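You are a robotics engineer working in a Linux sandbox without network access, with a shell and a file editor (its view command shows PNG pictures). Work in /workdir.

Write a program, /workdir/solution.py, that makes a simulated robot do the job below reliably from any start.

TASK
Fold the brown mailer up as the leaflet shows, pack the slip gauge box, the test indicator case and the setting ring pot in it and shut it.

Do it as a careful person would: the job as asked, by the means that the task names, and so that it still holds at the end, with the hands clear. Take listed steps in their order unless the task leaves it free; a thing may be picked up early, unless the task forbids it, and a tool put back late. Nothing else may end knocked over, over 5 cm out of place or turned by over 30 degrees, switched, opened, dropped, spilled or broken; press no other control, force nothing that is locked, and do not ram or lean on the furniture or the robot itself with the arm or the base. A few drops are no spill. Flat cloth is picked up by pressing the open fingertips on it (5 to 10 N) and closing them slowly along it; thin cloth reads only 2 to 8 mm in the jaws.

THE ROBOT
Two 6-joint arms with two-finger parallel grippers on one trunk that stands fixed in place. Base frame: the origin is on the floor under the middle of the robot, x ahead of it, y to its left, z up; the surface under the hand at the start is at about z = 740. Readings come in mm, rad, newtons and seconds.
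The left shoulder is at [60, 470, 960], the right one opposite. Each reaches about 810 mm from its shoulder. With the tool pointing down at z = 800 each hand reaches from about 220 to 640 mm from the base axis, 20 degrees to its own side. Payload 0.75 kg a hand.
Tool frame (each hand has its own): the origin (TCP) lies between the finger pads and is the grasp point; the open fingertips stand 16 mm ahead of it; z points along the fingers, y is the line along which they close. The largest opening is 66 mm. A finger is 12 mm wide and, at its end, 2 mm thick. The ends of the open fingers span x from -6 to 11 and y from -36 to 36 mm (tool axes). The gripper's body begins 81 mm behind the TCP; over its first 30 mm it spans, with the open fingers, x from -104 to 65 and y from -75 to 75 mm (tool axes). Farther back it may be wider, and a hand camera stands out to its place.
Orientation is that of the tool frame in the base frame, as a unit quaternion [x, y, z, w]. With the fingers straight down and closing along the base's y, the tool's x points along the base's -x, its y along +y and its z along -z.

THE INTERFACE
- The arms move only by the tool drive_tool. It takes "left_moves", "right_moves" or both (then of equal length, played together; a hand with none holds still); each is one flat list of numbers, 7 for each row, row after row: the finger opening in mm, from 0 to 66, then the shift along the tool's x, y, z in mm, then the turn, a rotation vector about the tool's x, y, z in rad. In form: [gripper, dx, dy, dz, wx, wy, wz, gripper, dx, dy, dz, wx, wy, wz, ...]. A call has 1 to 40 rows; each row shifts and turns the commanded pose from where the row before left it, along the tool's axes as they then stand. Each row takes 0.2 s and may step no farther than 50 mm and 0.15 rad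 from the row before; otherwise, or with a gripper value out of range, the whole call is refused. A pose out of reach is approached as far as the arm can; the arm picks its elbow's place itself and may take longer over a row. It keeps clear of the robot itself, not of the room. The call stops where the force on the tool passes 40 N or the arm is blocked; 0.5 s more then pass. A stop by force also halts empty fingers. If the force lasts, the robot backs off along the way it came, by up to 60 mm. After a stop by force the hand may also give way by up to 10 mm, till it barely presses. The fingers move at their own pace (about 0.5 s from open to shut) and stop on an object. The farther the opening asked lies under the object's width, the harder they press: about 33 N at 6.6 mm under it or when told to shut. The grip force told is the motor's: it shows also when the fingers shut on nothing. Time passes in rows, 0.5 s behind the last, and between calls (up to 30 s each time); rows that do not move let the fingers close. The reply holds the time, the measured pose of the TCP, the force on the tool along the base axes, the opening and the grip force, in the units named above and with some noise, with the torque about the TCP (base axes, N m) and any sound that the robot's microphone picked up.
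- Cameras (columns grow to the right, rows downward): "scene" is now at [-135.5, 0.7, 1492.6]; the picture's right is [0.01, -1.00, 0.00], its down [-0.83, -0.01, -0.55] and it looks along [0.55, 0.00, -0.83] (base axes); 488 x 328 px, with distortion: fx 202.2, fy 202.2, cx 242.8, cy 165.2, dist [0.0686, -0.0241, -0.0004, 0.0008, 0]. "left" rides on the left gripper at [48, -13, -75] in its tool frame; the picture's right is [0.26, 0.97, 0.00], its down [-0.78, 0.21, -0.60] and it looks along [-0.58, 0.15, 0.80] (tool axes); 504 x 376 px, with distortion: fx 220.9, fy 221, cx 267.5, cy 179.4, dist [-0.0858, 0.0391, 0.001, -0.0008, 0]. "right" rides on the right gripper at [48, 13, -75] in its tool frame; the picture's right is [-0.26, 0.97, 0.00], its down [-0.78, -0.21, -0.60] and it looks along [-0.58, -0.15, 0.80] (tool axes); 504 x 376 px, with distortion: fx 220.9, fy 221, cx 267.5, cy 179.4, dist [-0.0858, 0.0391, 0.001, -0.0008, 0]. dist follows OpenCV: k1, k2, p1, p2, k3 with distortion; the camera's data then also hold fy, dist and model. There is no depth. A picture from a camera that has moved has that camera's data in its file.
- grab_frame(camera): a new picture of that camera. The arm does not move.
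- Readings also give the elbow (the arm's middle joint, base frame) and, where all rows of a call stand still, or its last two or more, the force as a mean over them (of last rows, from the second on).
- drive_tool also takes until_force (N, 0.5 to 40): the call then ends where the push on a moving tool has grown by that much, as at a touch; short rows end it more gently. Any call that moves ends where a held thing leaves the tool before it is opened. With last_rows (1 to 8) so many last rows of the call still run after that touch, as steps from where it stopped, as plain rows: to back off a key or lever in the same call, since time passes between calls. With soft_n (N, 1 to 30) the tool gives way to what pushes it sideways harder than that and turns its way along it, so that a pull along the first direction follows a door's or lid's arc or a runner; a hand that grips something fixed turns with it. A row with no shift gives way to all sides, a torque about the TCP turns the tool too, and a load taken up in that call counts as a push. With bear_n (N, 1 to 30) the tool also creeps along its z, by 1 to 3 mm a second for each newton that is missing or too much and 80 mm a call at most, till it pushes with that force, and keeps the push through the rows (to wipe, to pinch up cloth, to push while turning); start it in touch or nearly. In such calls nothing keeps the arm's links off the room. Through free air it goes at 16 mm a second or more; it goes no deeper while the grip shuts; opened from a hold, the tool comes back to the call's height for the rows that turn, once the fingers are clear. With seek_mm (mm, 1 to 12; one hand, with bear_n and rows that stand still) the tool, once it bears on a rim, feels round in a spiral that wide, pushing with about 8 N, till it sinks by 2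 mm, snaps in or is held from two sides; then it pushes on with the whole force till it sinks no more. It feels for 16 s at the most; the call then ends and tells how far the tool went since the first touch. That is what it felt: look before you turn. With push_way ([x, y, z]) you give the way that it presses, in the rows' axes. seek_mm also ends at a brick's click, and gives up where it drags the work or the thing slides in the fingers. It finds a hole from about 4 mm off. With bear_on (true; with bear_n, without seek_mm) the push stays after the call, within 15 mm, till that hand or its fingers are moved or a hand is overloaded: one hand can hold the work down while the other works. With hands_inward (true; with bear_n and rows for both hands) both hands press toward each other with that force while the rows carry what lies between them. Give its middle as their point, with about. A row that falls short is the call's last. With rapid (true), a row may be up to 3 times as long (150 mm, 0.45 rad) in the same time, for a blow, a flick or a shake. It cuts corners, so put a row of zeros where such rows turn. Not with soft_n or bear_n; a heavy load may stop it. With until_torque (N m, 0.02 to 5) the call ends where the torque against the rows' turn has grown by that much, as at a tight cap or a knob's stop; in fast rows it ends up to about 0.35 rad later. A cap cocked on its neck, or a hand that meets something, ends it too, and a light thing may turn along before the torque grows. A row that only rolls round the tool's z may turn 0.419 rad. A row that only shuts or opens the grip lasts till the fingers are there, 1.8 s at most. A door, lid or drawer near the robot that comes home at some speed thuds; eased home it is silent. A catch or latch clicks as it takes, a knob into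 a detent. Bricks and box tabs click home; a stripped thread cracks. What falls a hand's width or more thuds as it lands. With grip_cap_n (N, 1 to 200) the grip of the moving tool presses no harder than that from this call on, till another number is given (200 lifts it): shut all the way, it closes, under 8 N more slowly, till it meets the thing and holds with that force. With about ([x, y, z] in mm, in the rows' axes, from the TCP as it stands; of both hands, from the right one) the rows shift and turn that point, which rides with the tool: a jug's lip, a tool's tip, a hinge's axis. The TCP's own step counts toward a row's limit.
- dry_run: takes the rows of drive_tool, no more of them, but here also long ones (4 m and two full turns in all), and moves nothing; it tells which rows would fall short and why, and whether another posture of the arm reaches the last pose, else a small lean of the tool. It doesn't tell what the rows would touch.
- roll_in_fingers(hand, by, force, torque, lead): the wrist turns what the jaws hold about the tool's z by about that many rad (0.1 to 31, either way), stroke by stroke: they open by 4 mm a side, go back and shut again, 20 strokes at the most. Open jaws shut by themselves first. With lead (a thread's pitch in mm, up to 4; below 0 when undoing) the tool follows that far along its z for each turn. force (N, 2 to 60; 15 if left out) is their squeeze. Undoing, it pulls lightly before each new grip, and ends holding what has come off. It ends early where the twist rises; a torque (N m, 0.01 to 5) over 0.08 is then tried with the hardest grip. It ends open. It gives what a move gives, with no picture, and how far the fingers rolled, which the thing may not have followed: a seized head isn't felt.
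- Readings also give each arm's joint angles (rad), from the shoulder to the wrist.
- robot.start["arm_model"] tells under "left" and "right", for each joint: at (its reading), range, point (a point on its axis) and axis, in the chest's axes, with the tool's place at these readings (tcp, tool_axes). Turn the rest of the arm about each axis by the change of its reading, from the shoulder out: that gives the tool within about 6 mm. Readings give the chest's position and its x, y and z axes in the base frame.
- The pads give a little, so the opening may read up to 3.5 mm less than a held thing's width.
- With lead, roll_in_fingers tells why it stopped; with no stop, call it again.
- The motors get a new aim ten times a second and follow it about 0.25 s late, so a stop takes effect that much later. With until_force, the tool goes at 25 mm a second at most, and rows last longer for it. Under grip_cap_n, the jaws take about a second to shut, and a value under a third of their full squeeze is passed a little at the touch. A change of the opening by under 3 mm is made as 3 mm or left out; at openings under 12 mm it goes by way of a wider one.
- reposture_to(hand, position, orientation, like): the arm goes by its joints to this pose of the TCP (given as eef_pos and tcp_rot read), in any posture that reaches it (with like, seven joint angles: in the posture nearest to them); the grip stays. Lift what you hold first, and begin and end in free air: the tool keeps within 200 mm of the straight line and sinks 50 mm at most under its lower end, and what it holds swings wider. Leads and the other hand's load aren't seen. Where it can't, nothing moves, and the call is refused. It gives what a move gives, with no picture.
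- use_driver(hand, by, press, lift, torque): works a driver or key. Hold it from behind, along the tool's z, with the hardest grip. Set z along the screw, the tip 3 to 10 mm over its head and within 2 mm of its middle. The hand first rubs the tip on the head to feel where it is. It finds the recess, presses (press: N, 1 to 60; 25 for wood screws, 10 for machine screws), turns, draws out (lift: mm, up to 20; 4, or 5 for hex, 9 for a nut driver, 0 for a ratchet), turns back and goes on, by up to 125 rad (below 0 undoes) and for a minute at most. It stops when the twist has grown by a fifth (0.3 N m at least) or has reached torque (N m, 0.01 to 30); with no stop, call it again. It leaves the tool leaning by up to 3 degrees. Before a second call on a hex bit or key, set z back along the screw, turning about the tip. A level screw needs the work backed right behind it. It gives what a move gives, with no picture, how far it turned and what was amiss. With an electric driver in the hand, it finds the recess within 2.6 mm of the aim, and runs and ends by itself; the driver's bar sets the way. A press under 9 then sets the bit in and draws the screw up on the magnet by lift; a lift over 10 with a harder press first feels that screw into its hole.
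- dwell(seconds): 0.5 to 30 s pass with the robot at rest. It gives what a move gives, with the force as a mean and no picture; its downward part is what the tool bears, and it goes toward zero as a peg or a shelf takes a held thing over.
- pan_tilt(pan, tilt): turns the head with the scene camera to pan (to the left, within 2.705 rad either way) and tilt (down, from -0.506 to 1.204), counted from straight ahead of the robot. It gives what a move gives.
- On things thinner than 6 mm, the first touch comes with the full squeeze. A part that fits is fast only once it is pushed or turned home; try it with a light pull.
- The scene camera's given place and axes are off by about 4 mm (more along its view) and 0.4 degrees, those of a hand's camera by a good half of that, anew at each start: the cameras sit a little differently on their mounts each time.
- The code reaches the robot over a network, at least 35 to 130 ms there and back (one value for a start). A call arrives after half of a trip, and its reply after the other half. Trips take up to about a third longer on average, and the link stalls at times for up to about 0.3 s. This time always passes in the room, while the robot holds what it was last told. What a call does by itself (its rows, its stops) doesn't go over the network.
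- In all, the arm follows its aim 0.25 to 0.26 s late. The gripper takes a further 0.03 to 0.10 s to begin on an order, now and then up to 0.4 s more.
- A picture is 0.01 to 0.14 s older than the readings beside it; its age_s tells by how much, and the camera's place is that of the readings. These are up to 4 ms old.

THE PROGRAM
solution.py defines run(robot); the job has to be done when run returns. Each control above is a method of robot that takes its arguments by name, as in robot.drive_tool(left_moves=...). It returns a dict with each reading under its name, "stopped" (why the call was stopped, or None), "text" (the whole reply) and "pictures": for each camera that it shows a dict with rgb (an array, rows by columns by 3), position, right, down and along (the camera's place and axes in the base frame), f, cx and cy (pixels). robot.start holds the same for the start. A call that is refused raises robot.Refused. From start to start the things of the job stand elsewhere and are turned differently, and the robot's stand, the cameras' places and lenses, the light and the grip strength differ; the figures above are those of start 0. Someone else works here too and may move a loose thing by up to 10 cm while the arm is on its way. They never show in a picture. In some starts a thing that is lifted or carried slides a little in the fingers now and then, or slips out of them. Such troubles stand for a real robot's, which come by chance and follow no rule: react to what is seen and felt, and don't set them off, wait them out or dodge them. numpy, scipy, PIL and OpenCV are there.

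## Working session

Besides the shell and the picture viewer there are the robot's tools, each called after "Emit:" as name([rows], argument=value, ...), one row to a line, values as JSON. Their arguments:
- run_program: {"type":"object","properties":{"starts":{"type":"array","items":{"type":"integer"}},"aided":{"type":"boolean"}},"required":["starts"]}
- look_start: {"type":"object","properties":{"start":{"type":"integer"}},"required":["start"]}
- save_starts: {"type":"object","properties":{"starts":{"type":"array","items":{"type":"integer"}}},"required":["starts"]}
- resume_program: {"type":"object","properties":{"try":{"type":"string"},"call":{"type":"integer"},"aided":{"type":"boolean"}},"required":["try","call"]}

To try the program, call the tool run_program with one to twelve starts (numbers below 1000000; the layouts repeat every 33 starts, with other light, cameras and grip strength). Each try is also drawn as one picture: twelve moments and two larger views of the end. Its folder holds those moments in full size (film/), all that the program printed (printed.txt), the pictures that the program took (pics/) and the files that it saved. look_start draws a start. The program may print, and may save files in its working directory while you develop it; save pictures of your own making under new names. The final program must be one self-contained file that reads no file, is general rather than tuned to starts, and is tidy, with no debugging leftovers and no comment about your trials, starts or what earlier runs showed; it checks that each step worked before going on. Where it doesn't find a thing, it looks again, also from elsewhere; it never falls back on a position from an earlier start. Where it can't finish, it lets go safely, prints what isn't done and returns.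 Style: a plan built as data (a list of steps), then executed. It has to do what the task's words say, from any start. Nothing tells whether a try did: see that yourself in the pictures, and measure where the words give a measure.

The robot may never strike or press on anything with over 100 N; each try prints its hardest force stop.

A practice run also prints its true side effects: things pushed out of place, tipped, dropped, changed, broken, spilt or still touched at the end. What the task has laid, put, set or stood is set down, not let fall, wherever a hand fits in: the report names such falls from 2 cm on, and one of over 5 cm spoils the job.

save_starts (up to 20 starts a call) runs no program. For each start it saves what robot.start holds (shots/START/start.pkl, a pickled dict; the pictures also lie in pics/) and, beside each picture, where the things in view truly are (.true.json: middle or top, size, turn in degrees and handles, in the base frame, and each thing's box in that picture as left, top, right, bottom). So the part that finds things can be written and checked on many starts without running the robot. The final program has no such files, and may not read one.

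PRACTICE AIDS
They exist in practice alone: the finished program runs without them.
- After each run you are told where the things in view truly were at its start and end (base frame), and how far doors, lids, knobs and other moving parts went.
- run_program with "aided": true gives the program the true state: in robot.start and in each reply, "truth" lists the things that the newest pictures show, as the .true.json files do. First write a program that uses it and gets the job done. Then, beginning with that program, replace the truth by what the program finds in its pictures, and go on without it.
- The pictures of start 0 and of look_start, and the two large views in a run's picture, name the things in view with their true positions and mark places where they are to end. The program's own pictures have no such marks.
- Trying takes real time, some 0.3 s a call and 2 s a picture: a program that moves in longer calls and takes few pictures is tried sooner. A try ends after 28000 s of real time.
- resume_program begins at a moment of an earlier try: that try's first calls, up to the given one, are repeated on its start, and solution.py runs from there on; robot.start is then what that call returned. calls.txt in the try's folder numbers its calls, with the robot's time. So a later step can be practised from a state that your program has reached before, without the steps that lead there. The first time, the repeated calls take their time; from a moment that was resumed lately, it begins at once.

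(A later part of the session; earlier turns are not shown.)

```bash
cd /workdir && sed -n 470,860p /tmp/final.py
```

```text
            if stopped or shortfalls.any():
                self.left.adrift = self.right.adrift = True


# -------------------------------------------------------------------------------------- the mailer

CARD = 3.0
SIDES = {-1: 'left', 1: 'right'}
Panel = namedtuple('Panel', 'parent point axis outline')


def mailer_panels():
    """The flat blank: each panel with its parent, its crease and its outline."""
    def across(parent, y, half):
        return Panel(parent, vec(0, y, CARD / 2), X * np.sign(y),
                     vec(*half, *((-u, v) for u, v in half[::-1] if u)))

    def along(parent, side, x, outline):
        return Panel(parent, vec(side * x, 0, CARD / 2), -side * Y, vec(*outline) * (side, 1))

    panels = {
        'base': across(None, 1, [(98, -56.5), (98, 56.5)]),
        'front': across('base', -56.5, [(0, -98.6), (7.6, -101.4), (11.3, -109.6), (95, -109.6),
                                        (95, -56.5)]),
        'back': across('base', 56.5, [(95, 56.5), (95, 109.5)]),
        'lid': across('back', 109.5, [(87, 109.5), (87, 219)]),
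        'tuck': across('lid', 219, [(82, 219), (82, 246), (80, 253), (76, 259), (70, 263.2),
                                    (63, 265.2)])}
    ear = vec((95, 59.3), (146.7, 63), (146.7, 92), (123, 105.2), (95, 107.7))
    wing = [(87, 112.7), (99, 116.2), (106, 122), (114, 130.6), (122, 142.6), (130.6, 158.6),
            (130.6, 196.9), (87, 212.4)]
    inner = [(158.2, 53.5), (208.6, 50.5), (208.6, 40), (211.2, 39), (211.2, 20), (208.6, 19)]
    for s, side in SIDES.items():
        panels.update({
            f'{side} front ear': along('front', s, 95, ear * (1, -1)),
            f'{side} back ear': along('back', s, 95, ear),
            f'{side} wing': along('lid', s, 87, wing),
            f'{side} outer': along('base', s, 98.3, [(98.3, -56.5), (151.3, -56.5), (151.3, 56.5),
                                                     (98.3, 56.5)]),
            f'{side} top': along(f'{side} outer', s, 151.3, [(151.3, -54), (158.2, -54), (158.2, 54),
                                                             (151.3, 54)]),
            f'{side} inner': along(f'{side} top', s, 158.2, inner + [(u, -v) for u, v in inner[::-1]])})
    return panels


PANELS = mailer_panels()
CREASES = list(PANELS)[1:]
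LOCKED_WALL = (90, 80, 99)
WALL_SHAPES = ((0, 0, 0), (25, 5, 5), (48, 15, 15), (52, 45, 45), LOCKED_WALL)


def named(side, *parts):
    return [f'{SIDES[side]} {part}' for part in parts]


def folded(angles, place=np.eye(4)):
    """Each panel's frame (in which it has the flat blank's coordinates) at given crease angles."""
    frames = {'base': place}
    for name in CREASES:
        parent, point, axis, _ = PANELS[name]
        angle = angles.get(name, 0)
        frames[name] = frames[parent] @ hinged(point, axis, angle) if angle else frames[parent]
    return frames


def card_distance(frames, points):
    distances = []
    for name, frame in frames.items():
        p, outline = apply(inverse(frame), points), PANELS[name].outline
        distances.append(norm(p - np.clip(p, (*outline.min(0), 0), (*outline.max(0), CARD))))
    return np.min(distances, 0)


def carries(crease, panel):
    """Whether a panel turns with a crease."""
    return panel == crease or panel != 'base' and carries(crease, PANELS[panel].parent)


def boxed_in(crease, angles):
    """Whether a crease is held by the box: a wing's under the lowered lid, or a rolled wall's."""
    if 'top' in crease:
        return min(angles[crease], angles[crease.replace('top', 'outer')]) > 75
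    return 'wing' in crease and angles['lid'] > 50


def rim_points():
    """Points along all outlines: the number of the panel, the place and the outward direction."""
    rows = []
    loops = [(i, panel.outline, 1) for i, panel in enumerate(PANELS.values())]
    for i, loop, sense in loops + [(0, slot, -1) for slot in SLOTS]:
        sense *= np.sign(cv2.contourArea(np.float32(loop), True))
        for a, b in zip(loop, np.roll(loop, -1, 0)):
            count, (dx, dy) = max(1, round(norm(b - a) / 6)), sense * unit(b - a)
            rows += [(i, *a + (b - a) * (k + 0.5) / count, CARD / 2, dy, -dx, 0) for k in range(count)]
    rows = vec(*rows)
    return rows[:, 0].astype(int), rows[:, 1:4], rows[:, 4:]


def panel_map():
    """The flat blank as a picture of panel numbers, two pixels to the mm."""
    numbers = np.full((1120, 1120), -1, np.int16)
    for i, loop in [*enumerate(panel.outline for panel in PANELS.values()), *((-1, s) for s in SLOTS)]:
        cv2.fillPoly(numbers, [np.int32(np.round((loop + 280) * 2))], i)
    return numbers


SLOTS = [vec((-2.6, -11.7), (2.6, -11.7), (2.6, 11.7), (-2.6, 11.7)) + (x, y)
         for x in (-91.3, 91.3) for y in (-30, 30)]
RIM_PANELS, RIM_POINTS, RIM_NORMALS = rim_points()
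PANEL_MAP = panel_map()
PANEL_DEPTH = ndimage.distance_transform_edt(ndimage.binary_closing(PANEL_MAP >= 0, iterations=8)) / 2
CARRIED = np.array([[carries(crease, panel) for panel in PANELS] for crease in CREASES])
ALL_PANELS = np.ones(len(PANELS), bool)


def inside_blank(points):
    """How far points lie inside the rim of the flat blank."""
    return ndimage.map_coordinates(PANEL_DEPTH, (points[:, 1::-1].T + 280) * 2, order=0)


def meetings(frames, eye, points):
    """For each panel and point, the share of the way from the eye at which the panel is met."""
    T = vec(*map(inverse, frames.values()))
    start, rays = (T[:, :3, :3] @ eye + T[:, :3, 3])[..., None], T[:, :3, :3] @ (points - eye).T
    shares = []
    for height in (0, CARD):
        share = (height - start[:, 2]) / (rays[:, 2] + 1e-9)
        u, v = (np.clip((start[:, i] + share * rays[:, i] + 280.25) * 2, 0, 1119).astype(int)
                for i in (0, 1))
        met = (PANEL_MAP[v, u] == np.arange(len(T))[:, None]) & (share > 0)
        shares.append(np.where(met, share, np.inf))
    return np.minimum(*shares)


# ---------------------------------------------------------------------------------------- pictures

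def soft(value, low, high):
    return np.clip((value - low) / (high - low), 0, 1)


def moved_by(T, change):
    """A pose shifted and turned about its own origin, both along the base's axes."""
    return pose((twist(change[3:]) @ T)[:3, :3], T[:3, 3] + change[:3])


def bench_grid(middle, half, step):
    x, y = np.mgrid[-half:half + 1e-6:step, -half:half + 1e-6:step]
    return np.stack([middle[0] + x, middle[1] + y, np.full(x.shape, BENCH)], -1)


def paint(grid, outline, value, image):
    """Fills an outline on the bench in an image that belongs to a grid."""
    cells = (outline[:, 1::-1] - grid[0, 0, 1::-1]) / (grid[1, 0, 0] - grid[0, 0, 0])
    return cv2.fillPoly(image, [np.int32(cells * 16)], value, shift=4)


def white_balance(picture):
    """The gains that take out a camera's colour cast, from the robot's own dark grey in its picture."""
    pixels = cv2.blur(np.float32(picture['rgb']), (3, 3))[len(picture['rgb']) // 2:].reshape(-1, 3) + 8
    grey = pixels[pixels.sum(1) < np.percentile(pixels.sum(1), 25)].mean(0)
    return grey.mean() / grey


class View:
    """A picture without distortion and cast, its camera's pose, and how unsure that is (mm, degrees)."""

    def __init__(self, picture, gains, camera, slack):
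        self.camera, self.slack = camera, np.repeat([slack[0], np.radians(slack[1])], 3)
        self.lens = vec((picture['f'], 0, picture['cx'] - 0.5), (0, picture['fy'], picture['cy'] - 0.5),
                        (0, 0, 1))
        plain = cv2.undistort(np.float32(picture['rgb']), self.lens, vec(*picture['dist']))
        red, green, blue = cv2.split((cv2.GaussianBlur(plain, (0, 0), 0.6) + 8) * gains)
        self.light, self.tint = (red + green + blue) / 3, red - blue
        self.warmth, self.greenness = np.log(red / blue), np.log(green ** 2 / red / blue)
        self.known = np.float32(plain.any(2))
        tan = soft(self.warmth, 0.14, 0.24) * soft(abs(self.greenness - 0.13), 0.26, 0.18)
        other = np.maximum.reduce([soft(-self.warmth, 0.14, 0.24), soft(self.warmth, 0.24, 0.34),
                                   soft(self.light / np.percentile(self.light, 80), 0.64, 0.84)])
        self.card = np.float32(tan - (1 - tan) * other)     # 0 on the dark grey of the robot

    @property
    def eye(self):
        return self.camera[:3, 3]

    def pixels(self, points):
        seen = (points - self.eye) @ self.camera[:3, :3] @ self.lens.T
        return seen[..., :2] / np.maximum(seen[..., 2:], 10)

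    def sample(self, image, points):
        """The values of an image at a two-dimensional array of points."""
        return cv2.remap(image, np.float32(self.pixels(points)), None, cv2.INTER_LINEAR)

    def hide(self, points, margin):
        """Takes what lies behind a convex body for unknown."""
        hull = cv2.convexHull(np.int32(np.clip(self.pixels(points), -3000, 3000)))
        cv2.fillConvexPoly(self.known, hull, 0)
        cv2.polylines(self.known, [hull], True, 0, 2 * margin)
        self.card *= self.known

    def shadow(self, points):
        """The points of the bench that lie behind given ones."""
        return self.eye + (points - self.eye) * (self.eye[2] - BENCH) / (self.eye[2] - points[..., 2:])

    def ground(self):
        """For each pixel, the point of the bench's plane that it shows."""
        v, u = np.indices(self.card.shape)
        rays = np.dstack([u, v, np.ones_like(u)]) @ np.linalg.inv(self.lens).T @ self.camera[:3, :3].T
        return self.eye + rays * (BENCH - self.eye[2]) / np.minimum(rays[..., 2:], -0.05)

    def outline(self, points):
        """The outline on the bench of what a convex body covers."""
        return cv2.convexHull(np.float32(self.shadow(points)[:, :2]))[:, 0]

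    def seek(self, evidence, shapes_at, guess, distance, yaws, step):
        """The place near a guess at which shapes on the bench agree best with evidence, and how well."""
        stamps = {yaw: shapes_at(on_bench(*guess[:2], yaw)) for yaw in yaws}
        size = max(norm(shape[:, :2] - guess[:2]).max() for shapes in stamps.values() for shape, _ in shapes)
        size, distance = step * np.ceil(size / step), step * np.ceil(distance / step)
        seen = self.sample(np.float32(evidence * self.known), bench_grid(guess, size + distance, step))
        grid, best = bench_grid(guess, size, step), (None, -np.inf)
        for yaw, shapes in stamps.items():
            stamp = np.zeros(grid.shape[:2], np.float32)
            for shape, value in shapes:
                paint(grid, shape, value, stamp)
            scores = cv2.matchTemplate(seen, stamp, cv2.TM_CCORR) / np.abs(stamp).sum()
            if scores.max() > best[1]:
                cell = vec(*np.unravel_index(scores.argmax(), scores.shape))
                best = vec(*guess[:2] + cell * step - distance, yaw), scores.max()
        return best

    def rim(self, frames, panels=ALL_PANELS):
        """The rim points in sight: which, where, the way across the rim, and whether card is behind."""
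        T = vec(*frames.values())[RIM_PANELS]
        points = np.einsum('nij,nj->ni', T[:, :3, :3], RIM_POINTS) + T[:, :3, 3]
        outward, face = np.einsum('nij,nj->ni', T[:, :3, :3], RIM_NORMALS), T[:, :3, 2]
        sight = self.eye - points
        face = -face * np.sign((sight * face).sum(1) * (sight * outward).sum(1))[:, None]
        points += face * CARD / 2
        across = unit(np.cross(sight, np.cross(face, outward)))
        across *= np.sign((across * (outward + face)).sum(1))[:, None]
        depth = (points - self.eye) @ self.camera[:3, 2]
        across *= depth[:, None] / self.lens[0, 0]
        half = vec(*self.card.shape[::-1]) / 2
        inside = (abs(self.pixels(points) - half) < half + 20).all(1)
        chosen = np.flatnonzero((depth > 40) & inside & panels[RIM_PANELS])
        points, across = points[chosen], across[chosen]
        beside = meetings(frames, self.eye, points + 2 * across).min(0)
        behind = (np.minimum(beside, 9) - 1)[:, None] * sight[chosen]
        free = (beside > 1) & (norm(behind) > 8) & (abs(((2 * across - behind) * face[chosen]).sum(1)) > 5)
        free |= np.isinf(beside)
        free &= (1 - meetings(frames, self.eye, points).min(0)) * norm(sight[chosen]) < 6
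        return chosen[free], points[free], across[free], np.isfinite(beside[free])

    def profiles(self, points, across, backed, reach):
        """Pixel offsets across the rim, and for each point how much each looks like the rim."""
        steps = np.arange(-reach - 2, reach + 2.1, 0.5)
        probes = points[:, None] + steps[:, None] * across[:, None]
        card, tint, light = (self.sample(image, probes) for image in (self.card, self.tint, self.light))
        inside, outside, level = card[:, :-8] > 0.3, card[:, 8:], light[:, 4:-4] + 20
        paling, shading = (image[:, 3:-5] - image[:, 5:-3] for image in (tint, light))
        on_card = np.hypot(shading, paling / 2) * (self.sample(self.known, probes)[:, 8:] > 0.9)
        strength = np.where(backed[:, None], on_card, np.maximum(paling, 0) * (outside < -0.3))
        middle = np.abs(card[:, len(steps) // 2 + np.r_[-4, 4]]) > 0.3
        return steps[4:-4], strength * inside / level, middle[:, 0] & (middle[:, 1] | backed)

    def misses(self, frames, reach):
        """The rim points that are found, with the way across and how many pixels off they lie."""
        chosen, points, across, backed = self.rim(frames)
        if not len(chosen):
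            return chosen, points, across, np.zeros(0), 0
        steps, strength, seen = self.profiles(points, across, backed, reach)
        best = (strength * np.exp(-0.5 * (steps / reach) ** 2)).argmax(1)
        weights = strength ** 2 * (abs(steps - steps[best, None]) <= 1.5)
        found = (strength[np.arange(len(best)), best] > 0.04) & (~backed | (reach <= 4))
        misses = weights[found] @ steps / weights[found].sum(1)
        share = (abs(misses[~backed[found]]) < 1.5).sum() / max(1, (seen & ~backed | found & ~backed).sum())
        return chosen[found], points[found], across[found], misses, share


Fit = namedtuple('Fit', 'place angles cameras information shares count')


def fit_rim(views, place, angles, spread, reaches):
    """Fits the mailer's place and creases, and the cameras, to the rim in the pictures.

    spread tells how unsure x, y, yaw and each crease are beforehand.
    """
    given = [view.camera for view in views]
    start = np.r_[place, [angles.get(name, 0) for name in CREASES], np.zeros(6 * len(views))]
    prior = np.diag(np.concatenate([np.maximum(spread, 1e-3), *(view.slack for view in views)]) ** -2.0)
    state, size = start.copy(), 3 + len(CREASES)
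    for reach in reaches:
        frames = folded(dict(zip(CREASES, state[3:])), on_bench(*state[:3]))
        axes = vec(UP, *(frames[name][:3, :3] @ PANELS[name].axis for name in CREASES)) * np.radians(1)
        pivots = vec(frames['base'][:3, 3], *(apply(frames[name], PANELS[name].point) for name in CREASES))
        slopes, misses, shares = [], [], []
        for i, view in enumerate(views):
            own = slice(size + 6 * i, size + 6 * i + 6)
            view.camera = moved_by(given[i], state[own])
            chosen, points, across, miss, share = view.misses(frames, reach)
            per_mm = across / (across ** 2).sum(1, keepdims=True)
            slope = np.zeros((len(chosen), len(state)))
            slope[:, :2] = per_mm[:, :2]
            slope[:, 2:size] = np.einsum('nki,ni->nk', np.cross(axes, points[:, None] - pivots), per_mm)
            slope[:, 3:size] *= CARRIED.T[RIM_PANELS[chosen]]
            slope[:, own] = -np.c_[per_mm, np.cross(points - view.eye, per_mm)]
            slopes, misses, shares = slopes + [slope], misses + [miss], shares + [share]
        slope, miss, change = np.vstack(slopes), np.concatenate(misses), np.zeros(len(state))
        for tolerance in np.geomspace(reach, max(0.7, reach / 5), 6):
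            weighted = slope.T / (1 + ((miss - slope @ change) / tolerance) ** 2) / max(1.5, reach / 2) ** 2
            information = weighted @ slope
            change = np.linalg.solve(information + prior, weighted @ miss - prior @ (state - start))
        state = state + change
    cameras = []
    for view, camera, change in zip(views, given, state[size:].reshape(-1, 6)):
        view.camera = camera
        cameras.append(moved_by(camera, change))
    return Fit(state[:3], dict(zip(CREASES, state[3:])), cameras, information, shares, len(miss))


def outlines(frames):
    return [apply(frame, np.c_[PANELS[name].outline, np.full(len(PANELS[name].outline), CARD / 2)])
            for name, frame in frames.items()]


def seek_mailer(view, angles, guess, distance, yaws):
    def shapes_at(place):
        return [(view.shadow(outline), 1) for outline in outlines(folded(angles, place))]
    return view.seek(view.card, shapes_at, guess, distance, yaws, 5)


def block(size, grown=0, base=0):
    """Points on the edges of a box with rounded corners: length, width, height and corner radius."""
    length, width, height, radius = size
    turns = np.arange(0, 360, 90)[:, None] + np.linspace(0, 90, 4)
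    radius = max(radius, -grown)
    middles = vec((1, 1), (-1, 1), (-1, -1), (1, -1))[:, None] * (length / 2 - radius, width / 2 - radius)
    ring = (middles + (radius + grown) * np.stack([cos(turns), sin(turns)], -1)).reshape(-1, 2)
    return np.vstack([np.c_[ring, np.full(len(ring), z)] for z in (base, base + height)])


def rim_of(size):
    """Points close together all round the foot of a block."""
    ring = block(size)[:16]
    return np.vstack([np.linspace(a, b, 1 + int(norm(b - a) / 10)) for a, b in zip(ring, np.roll(ring, -1, 0))])


def seek_layers(view, evidence, layers, guess, distance, yaws, step):
    """The place of a thing that is given as bodies with the evidence due on each, and how clear it is."""
    def shapes_at(place):
        return [(view.outline(apply(place, points)), value) for points, value in layers]
    place, _ = view.seek(evidence, shapes_at, guess, distance, yaws, step)
    return view.seek(evidence, shapes_at, place, 2 * step, place[2] + np.arange(-6, 7, 1.5), step / 3)


def off_bench(view):
    """1 where the picture shows something that is neither bench nor card, else -1."""
    blue = view.light * np.exp(-view.warmth / 2)
    bright = soft(blue / np.median(blue[view.warmth < -0.4]), 0.8, 0.9)
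    bench = soft(-view.warmth, 0.12, 0.2) * np.maximum(bright, soft(-view.warmth, 0.4, 0.5))
    return 1 - 2 * np.maximum(bench, view.card)


def camera_of(picture):
    axes = np.column_stack([picture[name] for name in ('right', 'down', 'along')])
    return pose(Rotation.from_matrix(axes).as_matrix(), picture['position'])


def agreement(views, frames, moving):
    """How well the pictures bear the mailer out, by the card it covers and the moving panels' rims."""
    total, shapes = 0, outlines(frames)
    for view in views:
        mask = np.zeros(view.card.shape, np.float32)
        for shape in shapes:
            cv2.fillPoly(mask, [np.int32(np.clip(view.pixels(shape), -2000, 2000) * 16)], 1, shift=4)
        total += np.vdot(mask, view.card) * norm(view.eye - frames['base'][:3, 3]) / view.lens[0, 0] / 25
        _, points, across, backed = view.rim(frames, moving)
        if len(points):
            _, strength, seen = view.profiles(points, across, backed, 1.5)
            total += (soft(strength.max(1), 0.02, 0.09) - 0.35) @ seen
    return total


def likeliest(views, place, angles, creases, options):
    """The angles, with some creases as expected or as in one of the options, that fit the pictures best."""
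    def score(option):
        return agreement(views, folded(option, place), CARRIED[CREASES.index(creases[0])]) + 7 * (option is angles)
    return max([angles, *({**angles, **dict(zip(creases, option))} for option in options)], key=score)


def scan_creases(views, place, angles, creases):
```

```bash
cd /workdir && sed -n 860,1135p /tmp/final.py
```

```text
def scan_creases(views, place, angles, creases):
    """The angles with the given creases tried all over their range."""
    for side in SIDES:
        wall = named(side, 'outer', 'top', 'inner')
        if wall[0] in creases:
            angles = likeliest(views, place, angles, wall, WALL_SHAPES)
    for name in [name for name in CREASES if name in creases and 'inner' not in name] * 2:
        if not boxed_in(name, angles):
            together = [name, name.replace('top', 'inner')] if 'top' in name else [name]
            tried = np.arange(-50 * ('ear' in name), 111, 5 / len(together))
            angles = likeliest(views, place, angles, together, zip(tried, tried))
    return angles


# ---------------------------------------------------------------------------- what the robot knows

TRAY = (260, 140, 14, 12)
TRAY_LAYERS = ((block(TRAY, 20), -1), (block(TRAY), 1), (block(TRAY, -25), 0.15))
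TRAY_FLOOR = 4
UNDER_STAND = 152       # flat things may go this far under the robot's stand
LEAFLET_WIDTH, LEAFLET_HEIGHT = 420, 270
FINGER_HULL = vec(*((x, y, z) for xs, ys, z in (((-2, 8), (0, 2), 16), ((-22, 17), (0, 22), -32),
                                                ((-31, 21), (0, 27), -55)) for x in xs for y in ys))
MAP = bench_grid((500, 0), 900, 4)
# Each: the swing from the shoulder's line, the tool's dip and roll, and the camera's distance.
SURVEY_VIEWS = ((0, 75, 0, 340), (-40, 60, -70, 330), (0, 88, -130, 300), (40, 60, -30, 330),
                (40, 75, 70, 280), (0, 88, 130, 300), (-40, 55, 60, 330), (-60, 65, 0, 300))
LOOK_VIEWS = ((-20, 62, 0, 330), (10, 75, 0, 350), (-40, 65, 0, 300))
# How unsure an arm's joint offsets and its camera's mount are, and the least error of a sighting.
ARM_SPREAD = np.r_[np.radians([0.8, 0.5, 0.5, 2.3, 1.6, 2.8]), np.full(3, 1.8), np.radians(np.full(3, 0.25))]
SIGHTING_NOISE = np.diag(np.repeat([0.3, 0.0014], 3) ** 2)
Sighting = namedtuple('Sighting', 'arm joints round camera weights')


def viewpoint(arm, target, swing, dip, roll, distance):
    """A pose from which the hand's camera sees a point past the fingers, or None."""
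    way = target - arm.shoulder
    for less in range(0, 50, 5):
        T = aim(ZERO, np.degrees(np.arctan2(way[1], way[0])) + swing * arm.side * (1 - less / 60),
                dip - less, roll * arm.side)
        ray = T[:3, :3] @ unit(vec(-0.245, 0.06 * arm.side, 0.966))
        T = shifted(T, target - distance * ray - apply(T, arm.lens_mount[:3, 3]))
        q = arm.solve(T)
        if arm.margin(q) > 0.1 and q[2] > 0.75 and T[2, 3] > BENCH + 110 and q[4] > 0.25:
            return T
    return None


def on_map(image, points):
    cells = (points[..., :2] - MAP[0, 0, :2]) / 4
    return ndimage.map_coordinates(image, np.moveaxis(cells, -1, 0), order=1, mode='nearest')


def distance_map(taken):
    return 4 * (ndimage.distance_transform_edt(~taken) - ndimage.distance_transform_edt(taken))


def footprint(shapes):
    image = np.zeros(MAP.shape[:2], np.uint8)
    for shape in shapes:
        paint(MAP, shape, 1, image)
    return image > 0


class Job:
    """The robot with what it knows of the bench and the things on it."""

    def __init__(self, robot):
        self.rig = Rig(robot)
        self.left, self.right = self.arms = self.rig.arms
        self.angles = dict.fromkeys(CREASES, 0.0)
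        self.creased = set()            # the creases that have been worked on
        self.gains = {name: white_balance(picture) for name, picture in robot.start['pictures'].items()}
        self.head_error = np.zeros(6)
        self.sightings, self.rounds = [], []
        self.leaflet = self.tray = self.tray_home = self.tray_away = self.flat_site = None
        self.clutter = self.support = None      # maps of the distance from things and from the bench's edge
        self.notes = set()              # what was felt or heard to be done
        self.blocked = Counter()        # how often each thing has not come down at its spot
        self.attempt = 0

    @property
    def place(self):
        return place_of(self.rig.frame)

    @place.setter
    def place(self, place):
        self.rig.frame = on_bench(*place)

    def local(self, T):
        return inverse(self.rig.frame) @ T

    def frames(self, **angles):
        return folded({**self.angles, **angles})

    def mailer_distance(self, points):
        return card_distance(folded(self.angles, self.rig.frame), points)

    def leaflet_distance(self, points):
        p = apply(inverse(on_bench(*self.leaflet)), points)
        p[..., 0] -= 0.2 * np.clip(p[..., 2], 0, LEAFLET_HEIGHT)
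        return norm(p - np.clip(p, (0, -LEAFLET_WIDTH / 2, 0), (200, LEAFLET_WIDTH / 2, LEAFLET_HEIGHT)))

    def depth(self, y):
        """How far ahead the leaflet's foot is at a given y."""
        return self.leaflet[0] - (y - self.leaflet[1]) * np.tan(np.radians(self.leaflet[2]))

    def view(self, arm=None):
        """A new picture from a hand's camera, or else from the head's."""
        name = arm.name if arm else 'scene'
        picture = self.rig.call('grab_frame', camera=name)['pictures'][name]
        if not arm:
            return View(picture, self.gains[name], moved_by(camera_of(picture), self.head_error), (2, 0.2))
        joints = arm.solve(camera_of(picture) @ inverse(arm.lens_mount), arm.q)
        joints = arm.reading() if joints is None else joints
        hand = arm.forward(joints + arm.offsets)
        view = View(picture, self.gains[name], hand @ arm.lens_mount @ arm.mount_error, (0.8, 0.2))
        view.joints = joints
        for k in (-1, 1):
            view.hide(apply(hand, (FINGER_HULL + Y * arm.width / 2) * (1, k, 1)), 5)
        return view

    def survey(self):
        """Finds the blank, the tray, the leaflet and the free part of the bench from the head."""
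        for arm in self.arms:
            arm.jump(arm.solve(aim((330, 560 * arm.side, 1020), 15 * arm.side, 85)))
        pan, tilt = ((0, 0.88), (-0.2, 0.98), (0.2, 0.8))[self.attempt % 3]
        self.rig.call('pan_tilt', pan=pan, tilt=tilt)
        self.rig.wait(1)
        view = self.view()
        place, _ = seek_mailer(view, {}, vec(420, -150), 350, range(-180, 180, 6))
        blank = fit_rim([view], place, {}, np.r_[20, 20, 10, np.zeros(len(CREASES))], (4, 3, 2, 2))
        blue = view.sample(np.float32(view.warmth < -0.4), MAP) > 0.5
        surface = MAP[ndimage.binary_opening(blue, np.ones((3, 3)), iterations=8)]
        if len(surface) < 3000:
            raise Setback('the bench is not in sight')
        self.support = distance_map(~footprint([cv2.convexHull(np.float32(surface[:, :2]))[:, 0]]))
        other = off_bench(view)
        tray, clearness = seek_layers(view, other * (on_map(self.support, view.ground()) > 0), TRAY_LAYERS,
                                      vec(400, 150), 260, range(0, 180, 8), 7)
        if blank.shares[0] < 0.6 or clearness < 0.5:
            raise Setback('the blank or the tray is not in sight')

        def foot(place):
            strip = vec((0, -1, 0), (1, -1, 0), (1, 1, 0), (0, 1, 0))
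            return [(apply(place, strip * (60, LEAFLET_WIDTH / 2 + 25, 0) - 30 * X), -1),
                    (apply(place, strip * (30, LEAFLET_WIDTH / 2, 0)), 1)]
        bright = view.light > np.percentile(view.light, 70)
        self.leaflet, _ = view.seek(np.where(bright, other, -1), foot, vec(620, -100), 280, range(-30, 31, 2), 5)
        loose = footprint([*outlines(folded({}, on_bench(*blank.place))),
                           view.outline(apply(on_bench(*tray), block(TRAY)))])
        glare = bright & (view.warmth < 0.05)
        things = (view.sample(np.float32(other * ~glare), MAP) > 0) & (self.support > 45)
        things = ndimage.binary_opening(things & (distance_map(loose) > 16), np.ones((3, 2)))
        things |= self.leaflet_distance(MAP) == 0
        self.clutter = distance_map(np.maximum.accumulate(things))
        self.place, self.tray, self.tray_home = blank.place, tray, tray
        self.flat_site, self.tray_away = flat_site(self), tray_parking(self, UNDER_STAND, 290)
        self.rig.obstacles = [self.mailer_distance, self.leaflet_distance]
        self.notes.add('charted exactly' if self.rounds else 'charted')

    def calibrate(self):
        """Shows the flat blank to both hands' cameras from many sides, and sets the arms right by it."""
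        found = []
        for arm in self.arms:
            for option in SURVEY_VIEWS:
                T = viewpoint(arm, apply(self.rig.frame, 30 * Y), *option)
                try:
                    if T is None:
                        continue
                    arm.travel(self.local(T), 66)
                except Setback:
                    continue
                self.rig.wait(0.5)
                view = self.view(arm)
                view.slack = np.repeat([15, 0.045], 3)
                fit = fit_rim([view], self.place, {}, np.zeros(3 + len(CREASES)), (28, 20, 14, 9, 6, 4, 3, 3))
                if fit.shares[0] > 0.55 and fit.count > 70:
                    noise = np.linalg.inv(fit.information[-6:, -6:]) / 4 + SIGHTING_NOISE
                    weights = np.linalg.cholesky(np.linalg.inv(noise)).T
                    found.append(Sighting(arm, view.joints, len(self.rounds), fit.cameras[0], weights))
            self.withdraw(arm)
        fewest = min(sum(sighting.arm is arm for sighting in found) for arm in self.arms)
        if len(found) < 7 or self.rounds and fewest < 4:
            raise Setback('the blank is hardly seen from the hands')
        self.sightings += found
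        self.rounds.append(self.place)
        self.adjust()
        view = self.view()
        view.camera, view.slack = moved_by(view.camera, -self.head_error), np.repeat([6, 0.008], 3)
        better = fit_rim([view], self.place, {}, np.zeros(3 + len(CREASES)), (6, 4, 3, 2, 2)).cameras[0]
        self.head_error = np.r_[(better - view.camera)[:3, 3], turn_of(better @ inverse(view.camera))]

    def adjust(self):
        """Finds the joint offsets and camera mounts that agree best with all sightings."""
        spread = np.r_[ARM_SPREAD, ARM_SPREAD, np.tile([10, 10, 1], len(self.rounds))]

        def errors(guess):
            values = guess * spread
            for arm, own in zip(self.arms, values[:24].reshape(2, 12)):
                arm.offsets, arm.mount_error = own[:6], twist(own[9:], own[6:9])
            places = self.rounds + values[24:].reshape(-1, 3)
            self.place, result = places[-1], [guess]
            for arm, joints, index, seen, weights in self.sightings:
                camera = (on_bench(*self.rounds[index]) @ inverse(on_bench(*places[index]))
                          @ arm.forward(joints + arm.offsets) @ arm.lens_mount @ arm.mount_error)
                result.append(weights @ np.r_[(camera - seen)[:3, 3], turn_of(camera @ inverse(seen))])
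            return np.concatenate(result)
        plain = optimize.least_squares(errors, np.zeros(len(spread)), method='lm', max_nfev=150).x
        errors(optimize.least_squares(errors, plain, loss='soft_l1', f_scale=2, max_nfev=6).x)

    def withdraw(self, arm, variant=0):
        """Takes a hand to where its camera sees the mailer from its own side."""
        target = apply(self.rig.frame, (0, 20, 30))
        poses = (viewpoint(arm, point, *option) for option in LOOK_VIEWS[variant:] + LOOK_VIEWS[:variant]
                 for point in (target, (target + vec(400, 100 * arm.side, 770)) / 2))
        T = next((T for T in poses if T is not None and T[1, 3] * arm.side > -130),
                 aim((330, 250 * arm.side, 1000), -40 * arm.side, 70))
        arm.travel(self.local(T), 66)
        if arm.adrift:
            arm.jump(arm.q + arm.offsets)

    def stand_aside(self, arm):
        arm.travel(self.local(aim((330, 560 * arm.side, 1020), 15 * arm.side, 85)), 66)

    def look(self, creases=()):
        """Finds the mailer's place and crease angles anew; the given creases may be at any angle."""
        self.creased.update(creases)
        for variant in range(len(LOOK_VIEWS)):
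            try:
                for arm in sorted(self.arms, key=lambda arm: -arm.goal[2, 3]):
                    self.withdraw(arm, variant)
            except Setback:
                self.back_off()
                continue
            self.rig.wait(0.5)
            views = [self.view(), *map(self.view, self.arms)]
            if self.track(views, creases):
                return views
        raise Setback('the mailer cannot be made out')

    def match(self, views, place, creases):
        """The fit that is reached from a place, with the given creases tried at all angles."""
        fixed = np.r_[12, 12, 4, np.zeros(len(CREASES))]
        fit = fit_rim(views, place, self.angles, fixed, (14, 9, 6, 4))
        angles = scan_creases(views, on_bench(*fit.place), self.angles, creases)
        loose = fixed + np.r_[0, 0, 0, [4 if name in self.creased else 0.3 for name in CREASES]]
        return fit_rim(views, fit.place, angles, loose, (8, 5, 3, 3))

    def track(self, views, creases):
        fit = self.match(views, self.place, creases)
        if min(fit.shares) < 0.75:
            place, _ = seek_mailer(views[0], self.angles, self.place, 160, self.place[2] + np.arange(-45, 46, 5))
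            fits = (fit, self.match(views, place, self.creased))
            fit = max(fits, key=lambda fit: agreement(views, folded(fit.angles, on_bench(*fit.place)), ALL_PANELS))
        if np.median(fit.shares) < 0.65:
            return False
        self.place, self.angles = fit.place, fit.angles
        return True

    def glance(self, arm):
        """Makes sure, with the hand close by, that the mailer still lies where it did."""
        spread = np.r_[12, 12, 4, [3 if name in {'front', *self.creased} else 0.3 for name in CREASES]]
        for camera in (None, arm):
            view = self.view(camera)
            fit = fit_rim([view], self.place, self.angles, spread, (6, 4, 3, 3))
            if fit.shares[0] > 0.7 and fit.count > 25 and near(fit.place, self.place, 12, 6):
                return
        raise Setback('the mailer is not where it was')

    def back_off(self):
        """Takes the load off both hands, opens them a little and draws them back."""
        for arm in self.arms:
            arm.trim = np.zeros(6)
            start, back = arm.at, unit(np.maximum(-arm.at[:3, 2], (-1, -1, 0.3)))
            with contextlib.suppress(Setback):
```

```bash
cd /workdir && python3 dev/final.py /workdir/solution.py && python3 -m py_compile solution.py && grep -n -i -E "DEV|#dev|truth|open\(|pickle|import " solution.py; md5sum solution.py
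```

```text
2081 lines; DEV 0 widths [126, 21, 4, 0]
7:import contextlib
8:import itertools
9:import re
10:from collections import Counter, namedtuple
12:import cv2
13:import numpy as np
14:from scipy import ndimage, optimize
15:from scipy.spatial.transform import Rotation
be6fca4d550ffcfceffba0d71cf02832  solution.py
```

Emit:
run_program(starts=[133,134,135,136,137,138,139,140,141,142,143,144])

```text
start 133: the program ran to its end; ended at 1086 s after 601 calls; force stops 0; side effects: none; picture: runs/090_start133/film.png
truly, at the start (base frame, mm): brown mailer middle [305.0, -253.0, 741.0], turned -70.0 degrees; slip gauge box middle [523.0, 75.0, 754.0], turned -94.0 degrees; brown mailer inside top [308.0, -252.0, 743.0], turned -70.0 degrees; test indicator case middle [444.0, 86.0, 754.0], turned -103.0 degrees; setting ring pot middle [367.0, 97.0, 754.0], turned -98.0 degrees; outgoing tray middle [444.0, 86.0, 747.0], turned -98.0 degrees; brown mailer left lid wing middle [424.0, -96.0, 741.0], turned to 0.0 degrees (shut 90.0, open 0.0); brown mailer left back ear middle [340.0, -113.0, 741.0], turned to 0.0 degrees (shut 90.0, open 0.0); brown mailer left inner wall middle [241.0, -81.0, 741.0], turned to 0.0 degrees (shut 90.0, open 0.0); brown mailer back wall middle [383.0, -225.0, 741.0], turned to -0.0 degrees (shut 90.0, open 0.0); red banana plug middle [502.0, 195.0, 746.0], turned -90.0 degrees; brown mailer left wall top middle [251.0, -108.0, 741.0], turned to 0.0 degrees (shut 90.0, open 0.0); brown mailer front wall middle [227.0, -282.0, 741.0], turned to 0.0 degrees (shut 90.0, open 0.0); brown mailer right outer wall middle [348.0, -371.0, 741.0], turned to -0.0 degrees (shut 90.0, open 0.0); brown mailer left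 outer wall middle [261.0, -136.0, 741.0], turned to -0.0 degrees (shut 90.0, open 0.0); brown mailer right back ear middle [423.0, -337.0, 741.0], turned to 0.0 degrees (shut 90.0, open 0.0)
truly, at the end (base frame, mm): brown mailer left wall top middle [390.0, -44.0, 795.0], turned to 80.2 degrees (shut 90.0, open 0.0); brown mailer right wall top middle [389.0, -234.0, 795.0], turned to 79.7 degrees (shut 90.0, open 0.0); brown mailer left lid wing middle [390.0, -52.0, 773.0], turned to 88.8 degrees (shut 90.0, open 0.0); brown mailer left outer wall middle [390.0, -40.0, 768.0], turned to 89.6 degrees (shut 90.0, open 0.0); brown mailer left inner wall middle [390.0, -48.0, 770.0], turned to 99.0 degrees (shut 90.0, open 0.0); brown mailer right lid wing middle [390.0, -226.0, 773.0], turned to 88.8 degrees (shut 90.0, open 0.0); brown mailer right inner wall middle [389.0, -230.0, 770.0], turned to 99.4 degrees (shut 90.0, open 0.0); brown mailer right outer wall middle [389.0, -237.0, 768.0], turned to 89.6 degrees (shut 90.0, open 0.0); brown mailer lid middle [390.0, -139.0, 792.0], turned to 91.5 degrees (shut 90.0, open 0.0); brown mailer front wall middle [333.0, -139.0, 768.0], turned to 89.4 degrees (shut 90.0, open 0.0); brown mailer tuck flap middle [336.0, -139.0, 767.0], turned to 88.0 degrees (shut 90.0, open 0.0); outgoing tray middle [439.0, 88.0, 747.0], turned -99.0 degrees; brown mailer back wall middle [445.0, -139.0, 768.0], turned to 90.9 degrees (shut 90.0, open 0.0); red banana plug middle [502.0, 195.0, 746.0], turned -90.0 degrees; red banana plug middle [502.0, 235.0, 746.0], turned -90.0 degrees; yellow banana plug middle [502.0, 280.0, 746.0], turned -90.0 degrees
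truly, parts that move: brown mailer left lid wing turns from 90 (shut) to 0 (open) degrees: 0 at the start, -0.7 to 118.9 on the way, 88.8 at the end; brown mailer left back ear turns from 90 (shut) to 0 (open) degrees: 0 at the start, -73.5 to 151.2 on the way, 89.5 at the end; brown mailer left inner wall turns from 90 (shut) to 0 (open) degrees: 0 at the start, 0 to 109.4 on the way, 99 at the end; brown mailer back wall turns from 90 (shut) to 0 (open) degrees: -0 at the start, -0 to 160.7 on the way, 90.9 at the end; brown mailer left wall top turns from 90 (shut) to 0 (open) degrees: 0 at the start, -0.3 to 99.3 on the way, 80.2 at the end; brown mailer front wall turns from 90 (shut) to 0 (open) degrees: 0 at the start, 0 to 91.4 on the way, 89.4 at the end; brown mailer right outer wall turns from 90 (shut) to 0 (open) degrees: -0 at the start, -0 to 90.5 on the way, 89.6 at the end; brown mailer left outer wall turns from 90 (shut) to 0 (open) degrees: -0 at the start, -0 to 90.5 on the way, 89.6 at the end
The mailer is folded, packed and shut.

start 134: the program ran to its end; ended at 1013 s after 572 calls; force stops 0; side effects: none; picture: runs/090_start134/film.png
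truly, at the start (base frame, mm): brown mailer middle [398.0, -346.0, 741.0], turned -82.0 degrees; slip gauge box middle [577.0, 41.0, 754.0], turned -98.0 degrees; brown mailer inside top [402.0, -345.0, 743.0], turned -82.0 degrees; test indicator case middle [499.0, 58.0, 754.0], turned -107.0 degrees; setting ring pot middle [422.0, 75.0, 754.0], turned -102.0 degrees; brown mailer front wall middle [316.0, -357.0, 741.0], turned to 0.0 degrees (shut 90.0, open 0.0); brown mailer back wall middle [480.0, -335.0, 741.0], turned to -0.0 degrees (shut 90.0, open 0.0); brown mailer right outer wall middle [415.0, -470.0, 741.0], turned to -0.0 degrees (shut 90.0, open 0.0); brown mailer right front ear middle [334.0, -476.0, 741.0], turned to -0.0 degrees (shut 90.0, open 0.0); brown mailer left front ear middle [301.0, -239.0, 741.0], turned to -0.0 degrees (shut 90.0, open 0.0); brown mailer left outer wall middle [381.0, -222.0, 741.0], turned to -0.0 degrees (shut 90.0, open 0.0); brown mailer right wall top middle [419.0, -499.0, 741.0], turned to 0.0 degrees (shut 90.0, open 0.0); brown mailer right back ear middle [495.0, -453.0, 741.0], turned to 0.0 degrees (shut 90.0, open 0.0); brown mailer left wall top middle [377.0, -193.0, 741.0], turned to 0.0 degrees (shut 90.0, open 0.0); brown mailer left back ear middle [462.0, -216.0, 741.0], turned to 0.0 degrees (shut 90.0, open 0.0); brown mailer right inner wall middle [423.0, -528.0, 741.0], turned to 0.0 degrees (shut 90.0, open 0.0)
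truly, at the end (base frame, mm): brown mailer left wall top middle [387.0, -80.0, 795.0], turned to 79.8 degrees (shut 90.0, open 0.0); brown mailer right wall top middle [387.0, -270.0, 795.0], turned to 79.5 degrees (shut 90.0, open 0.0); brown mailer left lid wing middle [387.0, -88.0, 773.0], turned to 88.8 degrees (shut 90.0, open 0.0); brown mailer right lid wing middle [387.0, -263.0, 773.0], turned to 88.8 degrees (shut 90.0, open 0.0); brown mailer left outer wall middle [387.0, -77.0, 768.0], turned to 89.6 degrees (shut 90.0, open 0.0); brown mailer left inner wall middle [387.0, -84.0, 770.0], turned to 99.3 degrees (shut 90.0, open 0.0); brown mailer right inner wall middle [387.0, -267.0, 770.0], turned to 99.6 degrees (shut 90.0, open 0.0); brown mailer right outer wall middle [387.0, -274.0, 768.0], turned to 89.6 degrees (shut 90.0, open 0.0); brown mailer lid middle [388.0, -175.0, 792.0], turned to 91.2 degrees (shut 90.0, open 0.0); brown mailer front wall middle [330.0, -175.0, 768.0], turned to 89.3 degrees (shut 90.0, open 0.0); brown mailer tuck flap middle [333.0, -175.0, 767.0], turned to 88.3 degrees (shut 90.0, open 0.0); brown mailer back wall middle [443.0, -175.0, 768.0], turned to 91.2 degrees (shut 90.0, open 0.0); outgoing tray middle [497.0, 63.0, 747.0], turned -103.0 degrees; red banana plug middle [552.0, 195.0, 746.0], turned -90.0 degrees; red banana plug middle [552.0, 235.0, 746.0], turned -90.0 degrees; black banana plug middle [552.0, -575.0, 746.0], turned -90.0 degrees
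truly, parts that move: brown mailer front wall turns from 90 (shut) to 0 (open) degrees: 0 at the start, 0 to 91.2 on the way, 89.3 at the end; brown mailer back wall turns from 90 (shut) to 0 (open) degrees: -0 at the start, -0 to 161.3 on the way, 91.2 at the end; brown mailer right outer wall turns from 90 (shut) to 0 (open) degrees: -0 at the start, -0 to 90.5 on the way, 89.6 at the end; brown mailer right front ear turns from 90 (shut) to 0 (open) degrees: -0 at the start, -0 to 153 on the way, 89.5 at the end; brown mailer left front ear turns from 90 (shut) to 0 (open) degrees: -0 at the start, -0 to 156.2 on the way, 89.5 at the end; brown mailer left outer wall turns from 90 (shut) to 0 (open) degrees: -0 at the start, -0 to 90.5 on the way, 89.6 at the end; brown mailer right wall top turns from 90 (shut) to 0 (open) degrees: 0 at the start, 0 to 98.8 on the way, 79.5 at the end; brown mailer right back ear turns from 90 (shut) to 0 (open) degrees: 0 at the start, -41.7 to 152.2 on the way, 89.5 at the end
The mailer is folded, packed and shut.

start 135: the program ran to its end; ended at 1040 s after 572 calls; force stops 0; side effects: none; picture: runs/090_start135/film.png
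truly, at the start (base frame, mm): brown mailer middle [360.0, -369.0, 741.0], turned -96.0 degrees; slip gauge box middle [526.0, 2.0, 754.0], turned -90.0 degrees; brown mailer inside top [364.0, -369.0, 743.0], turned -96.0 degrees; test indicator case middle [446.0, 7.0, 754.0], turned -99.0 degrees; setting ring pot middle [369.0, 13.0, 754.0], turned -94.0 degrees; outgoing tray middle [446.0, 7.0, 747.0], turned -94.0 degrees; brown mailer left inner wall middle [378.0, -185.0, 741.0], turned to 0.0 degrees (shut 90.0, open 0.0); brown mailer left wall top middle [375.0, -214.0, 741.0], turned to 0.0 degrees (shut 90.0, open 0.0); brown mailer left front ear middle [290.0, -241.0, 741.0], turned to -0.0 degrees (shut 90.0, open 0.0); brown mailer left outer wall middle [372.0, -244.0, 741.0], turned to -0.0 degrees (shut 90.0, open 0.0); brown mailer front wall middle [278.0, -360.0, 741.0], turned to 0.0 degrees (shut 90.0, open 0.0); brown mailer right outer wall middle [348.0, -493.0, 741.0], turned to -0.0 degrees (shut 90.0, open 0.0); red banana plug middle [502.0, 145.0, 746.0], turned -90.0 degrees; brown mailer right front ear middle [267.0, -480.0, 741.0], turned to -0.0 degrees (shut 90.0, open 0.0); brown mailer back wall middle [443.0, -377.0, 741.0], turned to -0.0 degrees (shut 90.0, open 0.0); brown mailer left back ear middle [453.0, -258.0, 741.0], turned to 0.0 degrees (shut 90.0, open 0.0)
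truly, at the end (base frame, mm): brown mailer left wall top middle [390.0, -118.0, 795.0], turned to 80.2 degrees (shut 90.0, open 0.0); brown mailer right wall top middle [392.0, -308.0, 795.0], turned to 80.8 degrees (shut 90.0, open 0.0); brown mailer left lid wing middle [391.0, -126.0, 773.0], turned to 88.8 degrees (shut 90.0, open 0.0); brown mailer left outer wall middle [390.0, -115.0, 768.0], turned to 89.6 degrees (shut 90.0, open 0.0); brown mailer left inner wall middle [390.0, -122.0, 770.0], turned to 98.9 degrees (shut 90.0, open 0.0); brown mailer right lid wing middle [392.0, -300.0, 773.0], turned to 88.8 degrees (shut 90.0, open 0.0); brown mailer right inner wall middle [392.0, -305.0, 770.0], turned to 98.4 degrees (shut 90.0, open 0.0); brown mailer right outer wall middle [392.0, -312.0, 768.0], turned to 89.5 degrees (shut 90.0, open 0.0); brown mailer lid middle [392.0, -213.0, 792.0], turned to 91.4 degrees (shut 90.0, open 0.0); brown mailer front wall middle [334.0, -213.0, 768.0], turned to 89.4 degrees (shut 90.0, open 0.0); brown mailer tuck flap middle [337.0, -213.0, 767.0], turned to 88.0 degrees (shut 90.0, open 0.0); outgoing tray middle [446.0, 11.0, 747.0], turned -95.0 degrees; brown mailer back wall middle [447.0, -213.0, 768.0], turned to 90.9 degrees (shut 90.0, open 0.0); red banana plug middle [502.0, 145.0, 746.0], turned -90.0 degrees; red banana plug middle [502.0, 185.0, 746.0], turned -90.0 degrees; yellow banana plug middle [502.0, 230.0, 746.0], turned -90.0 degrees
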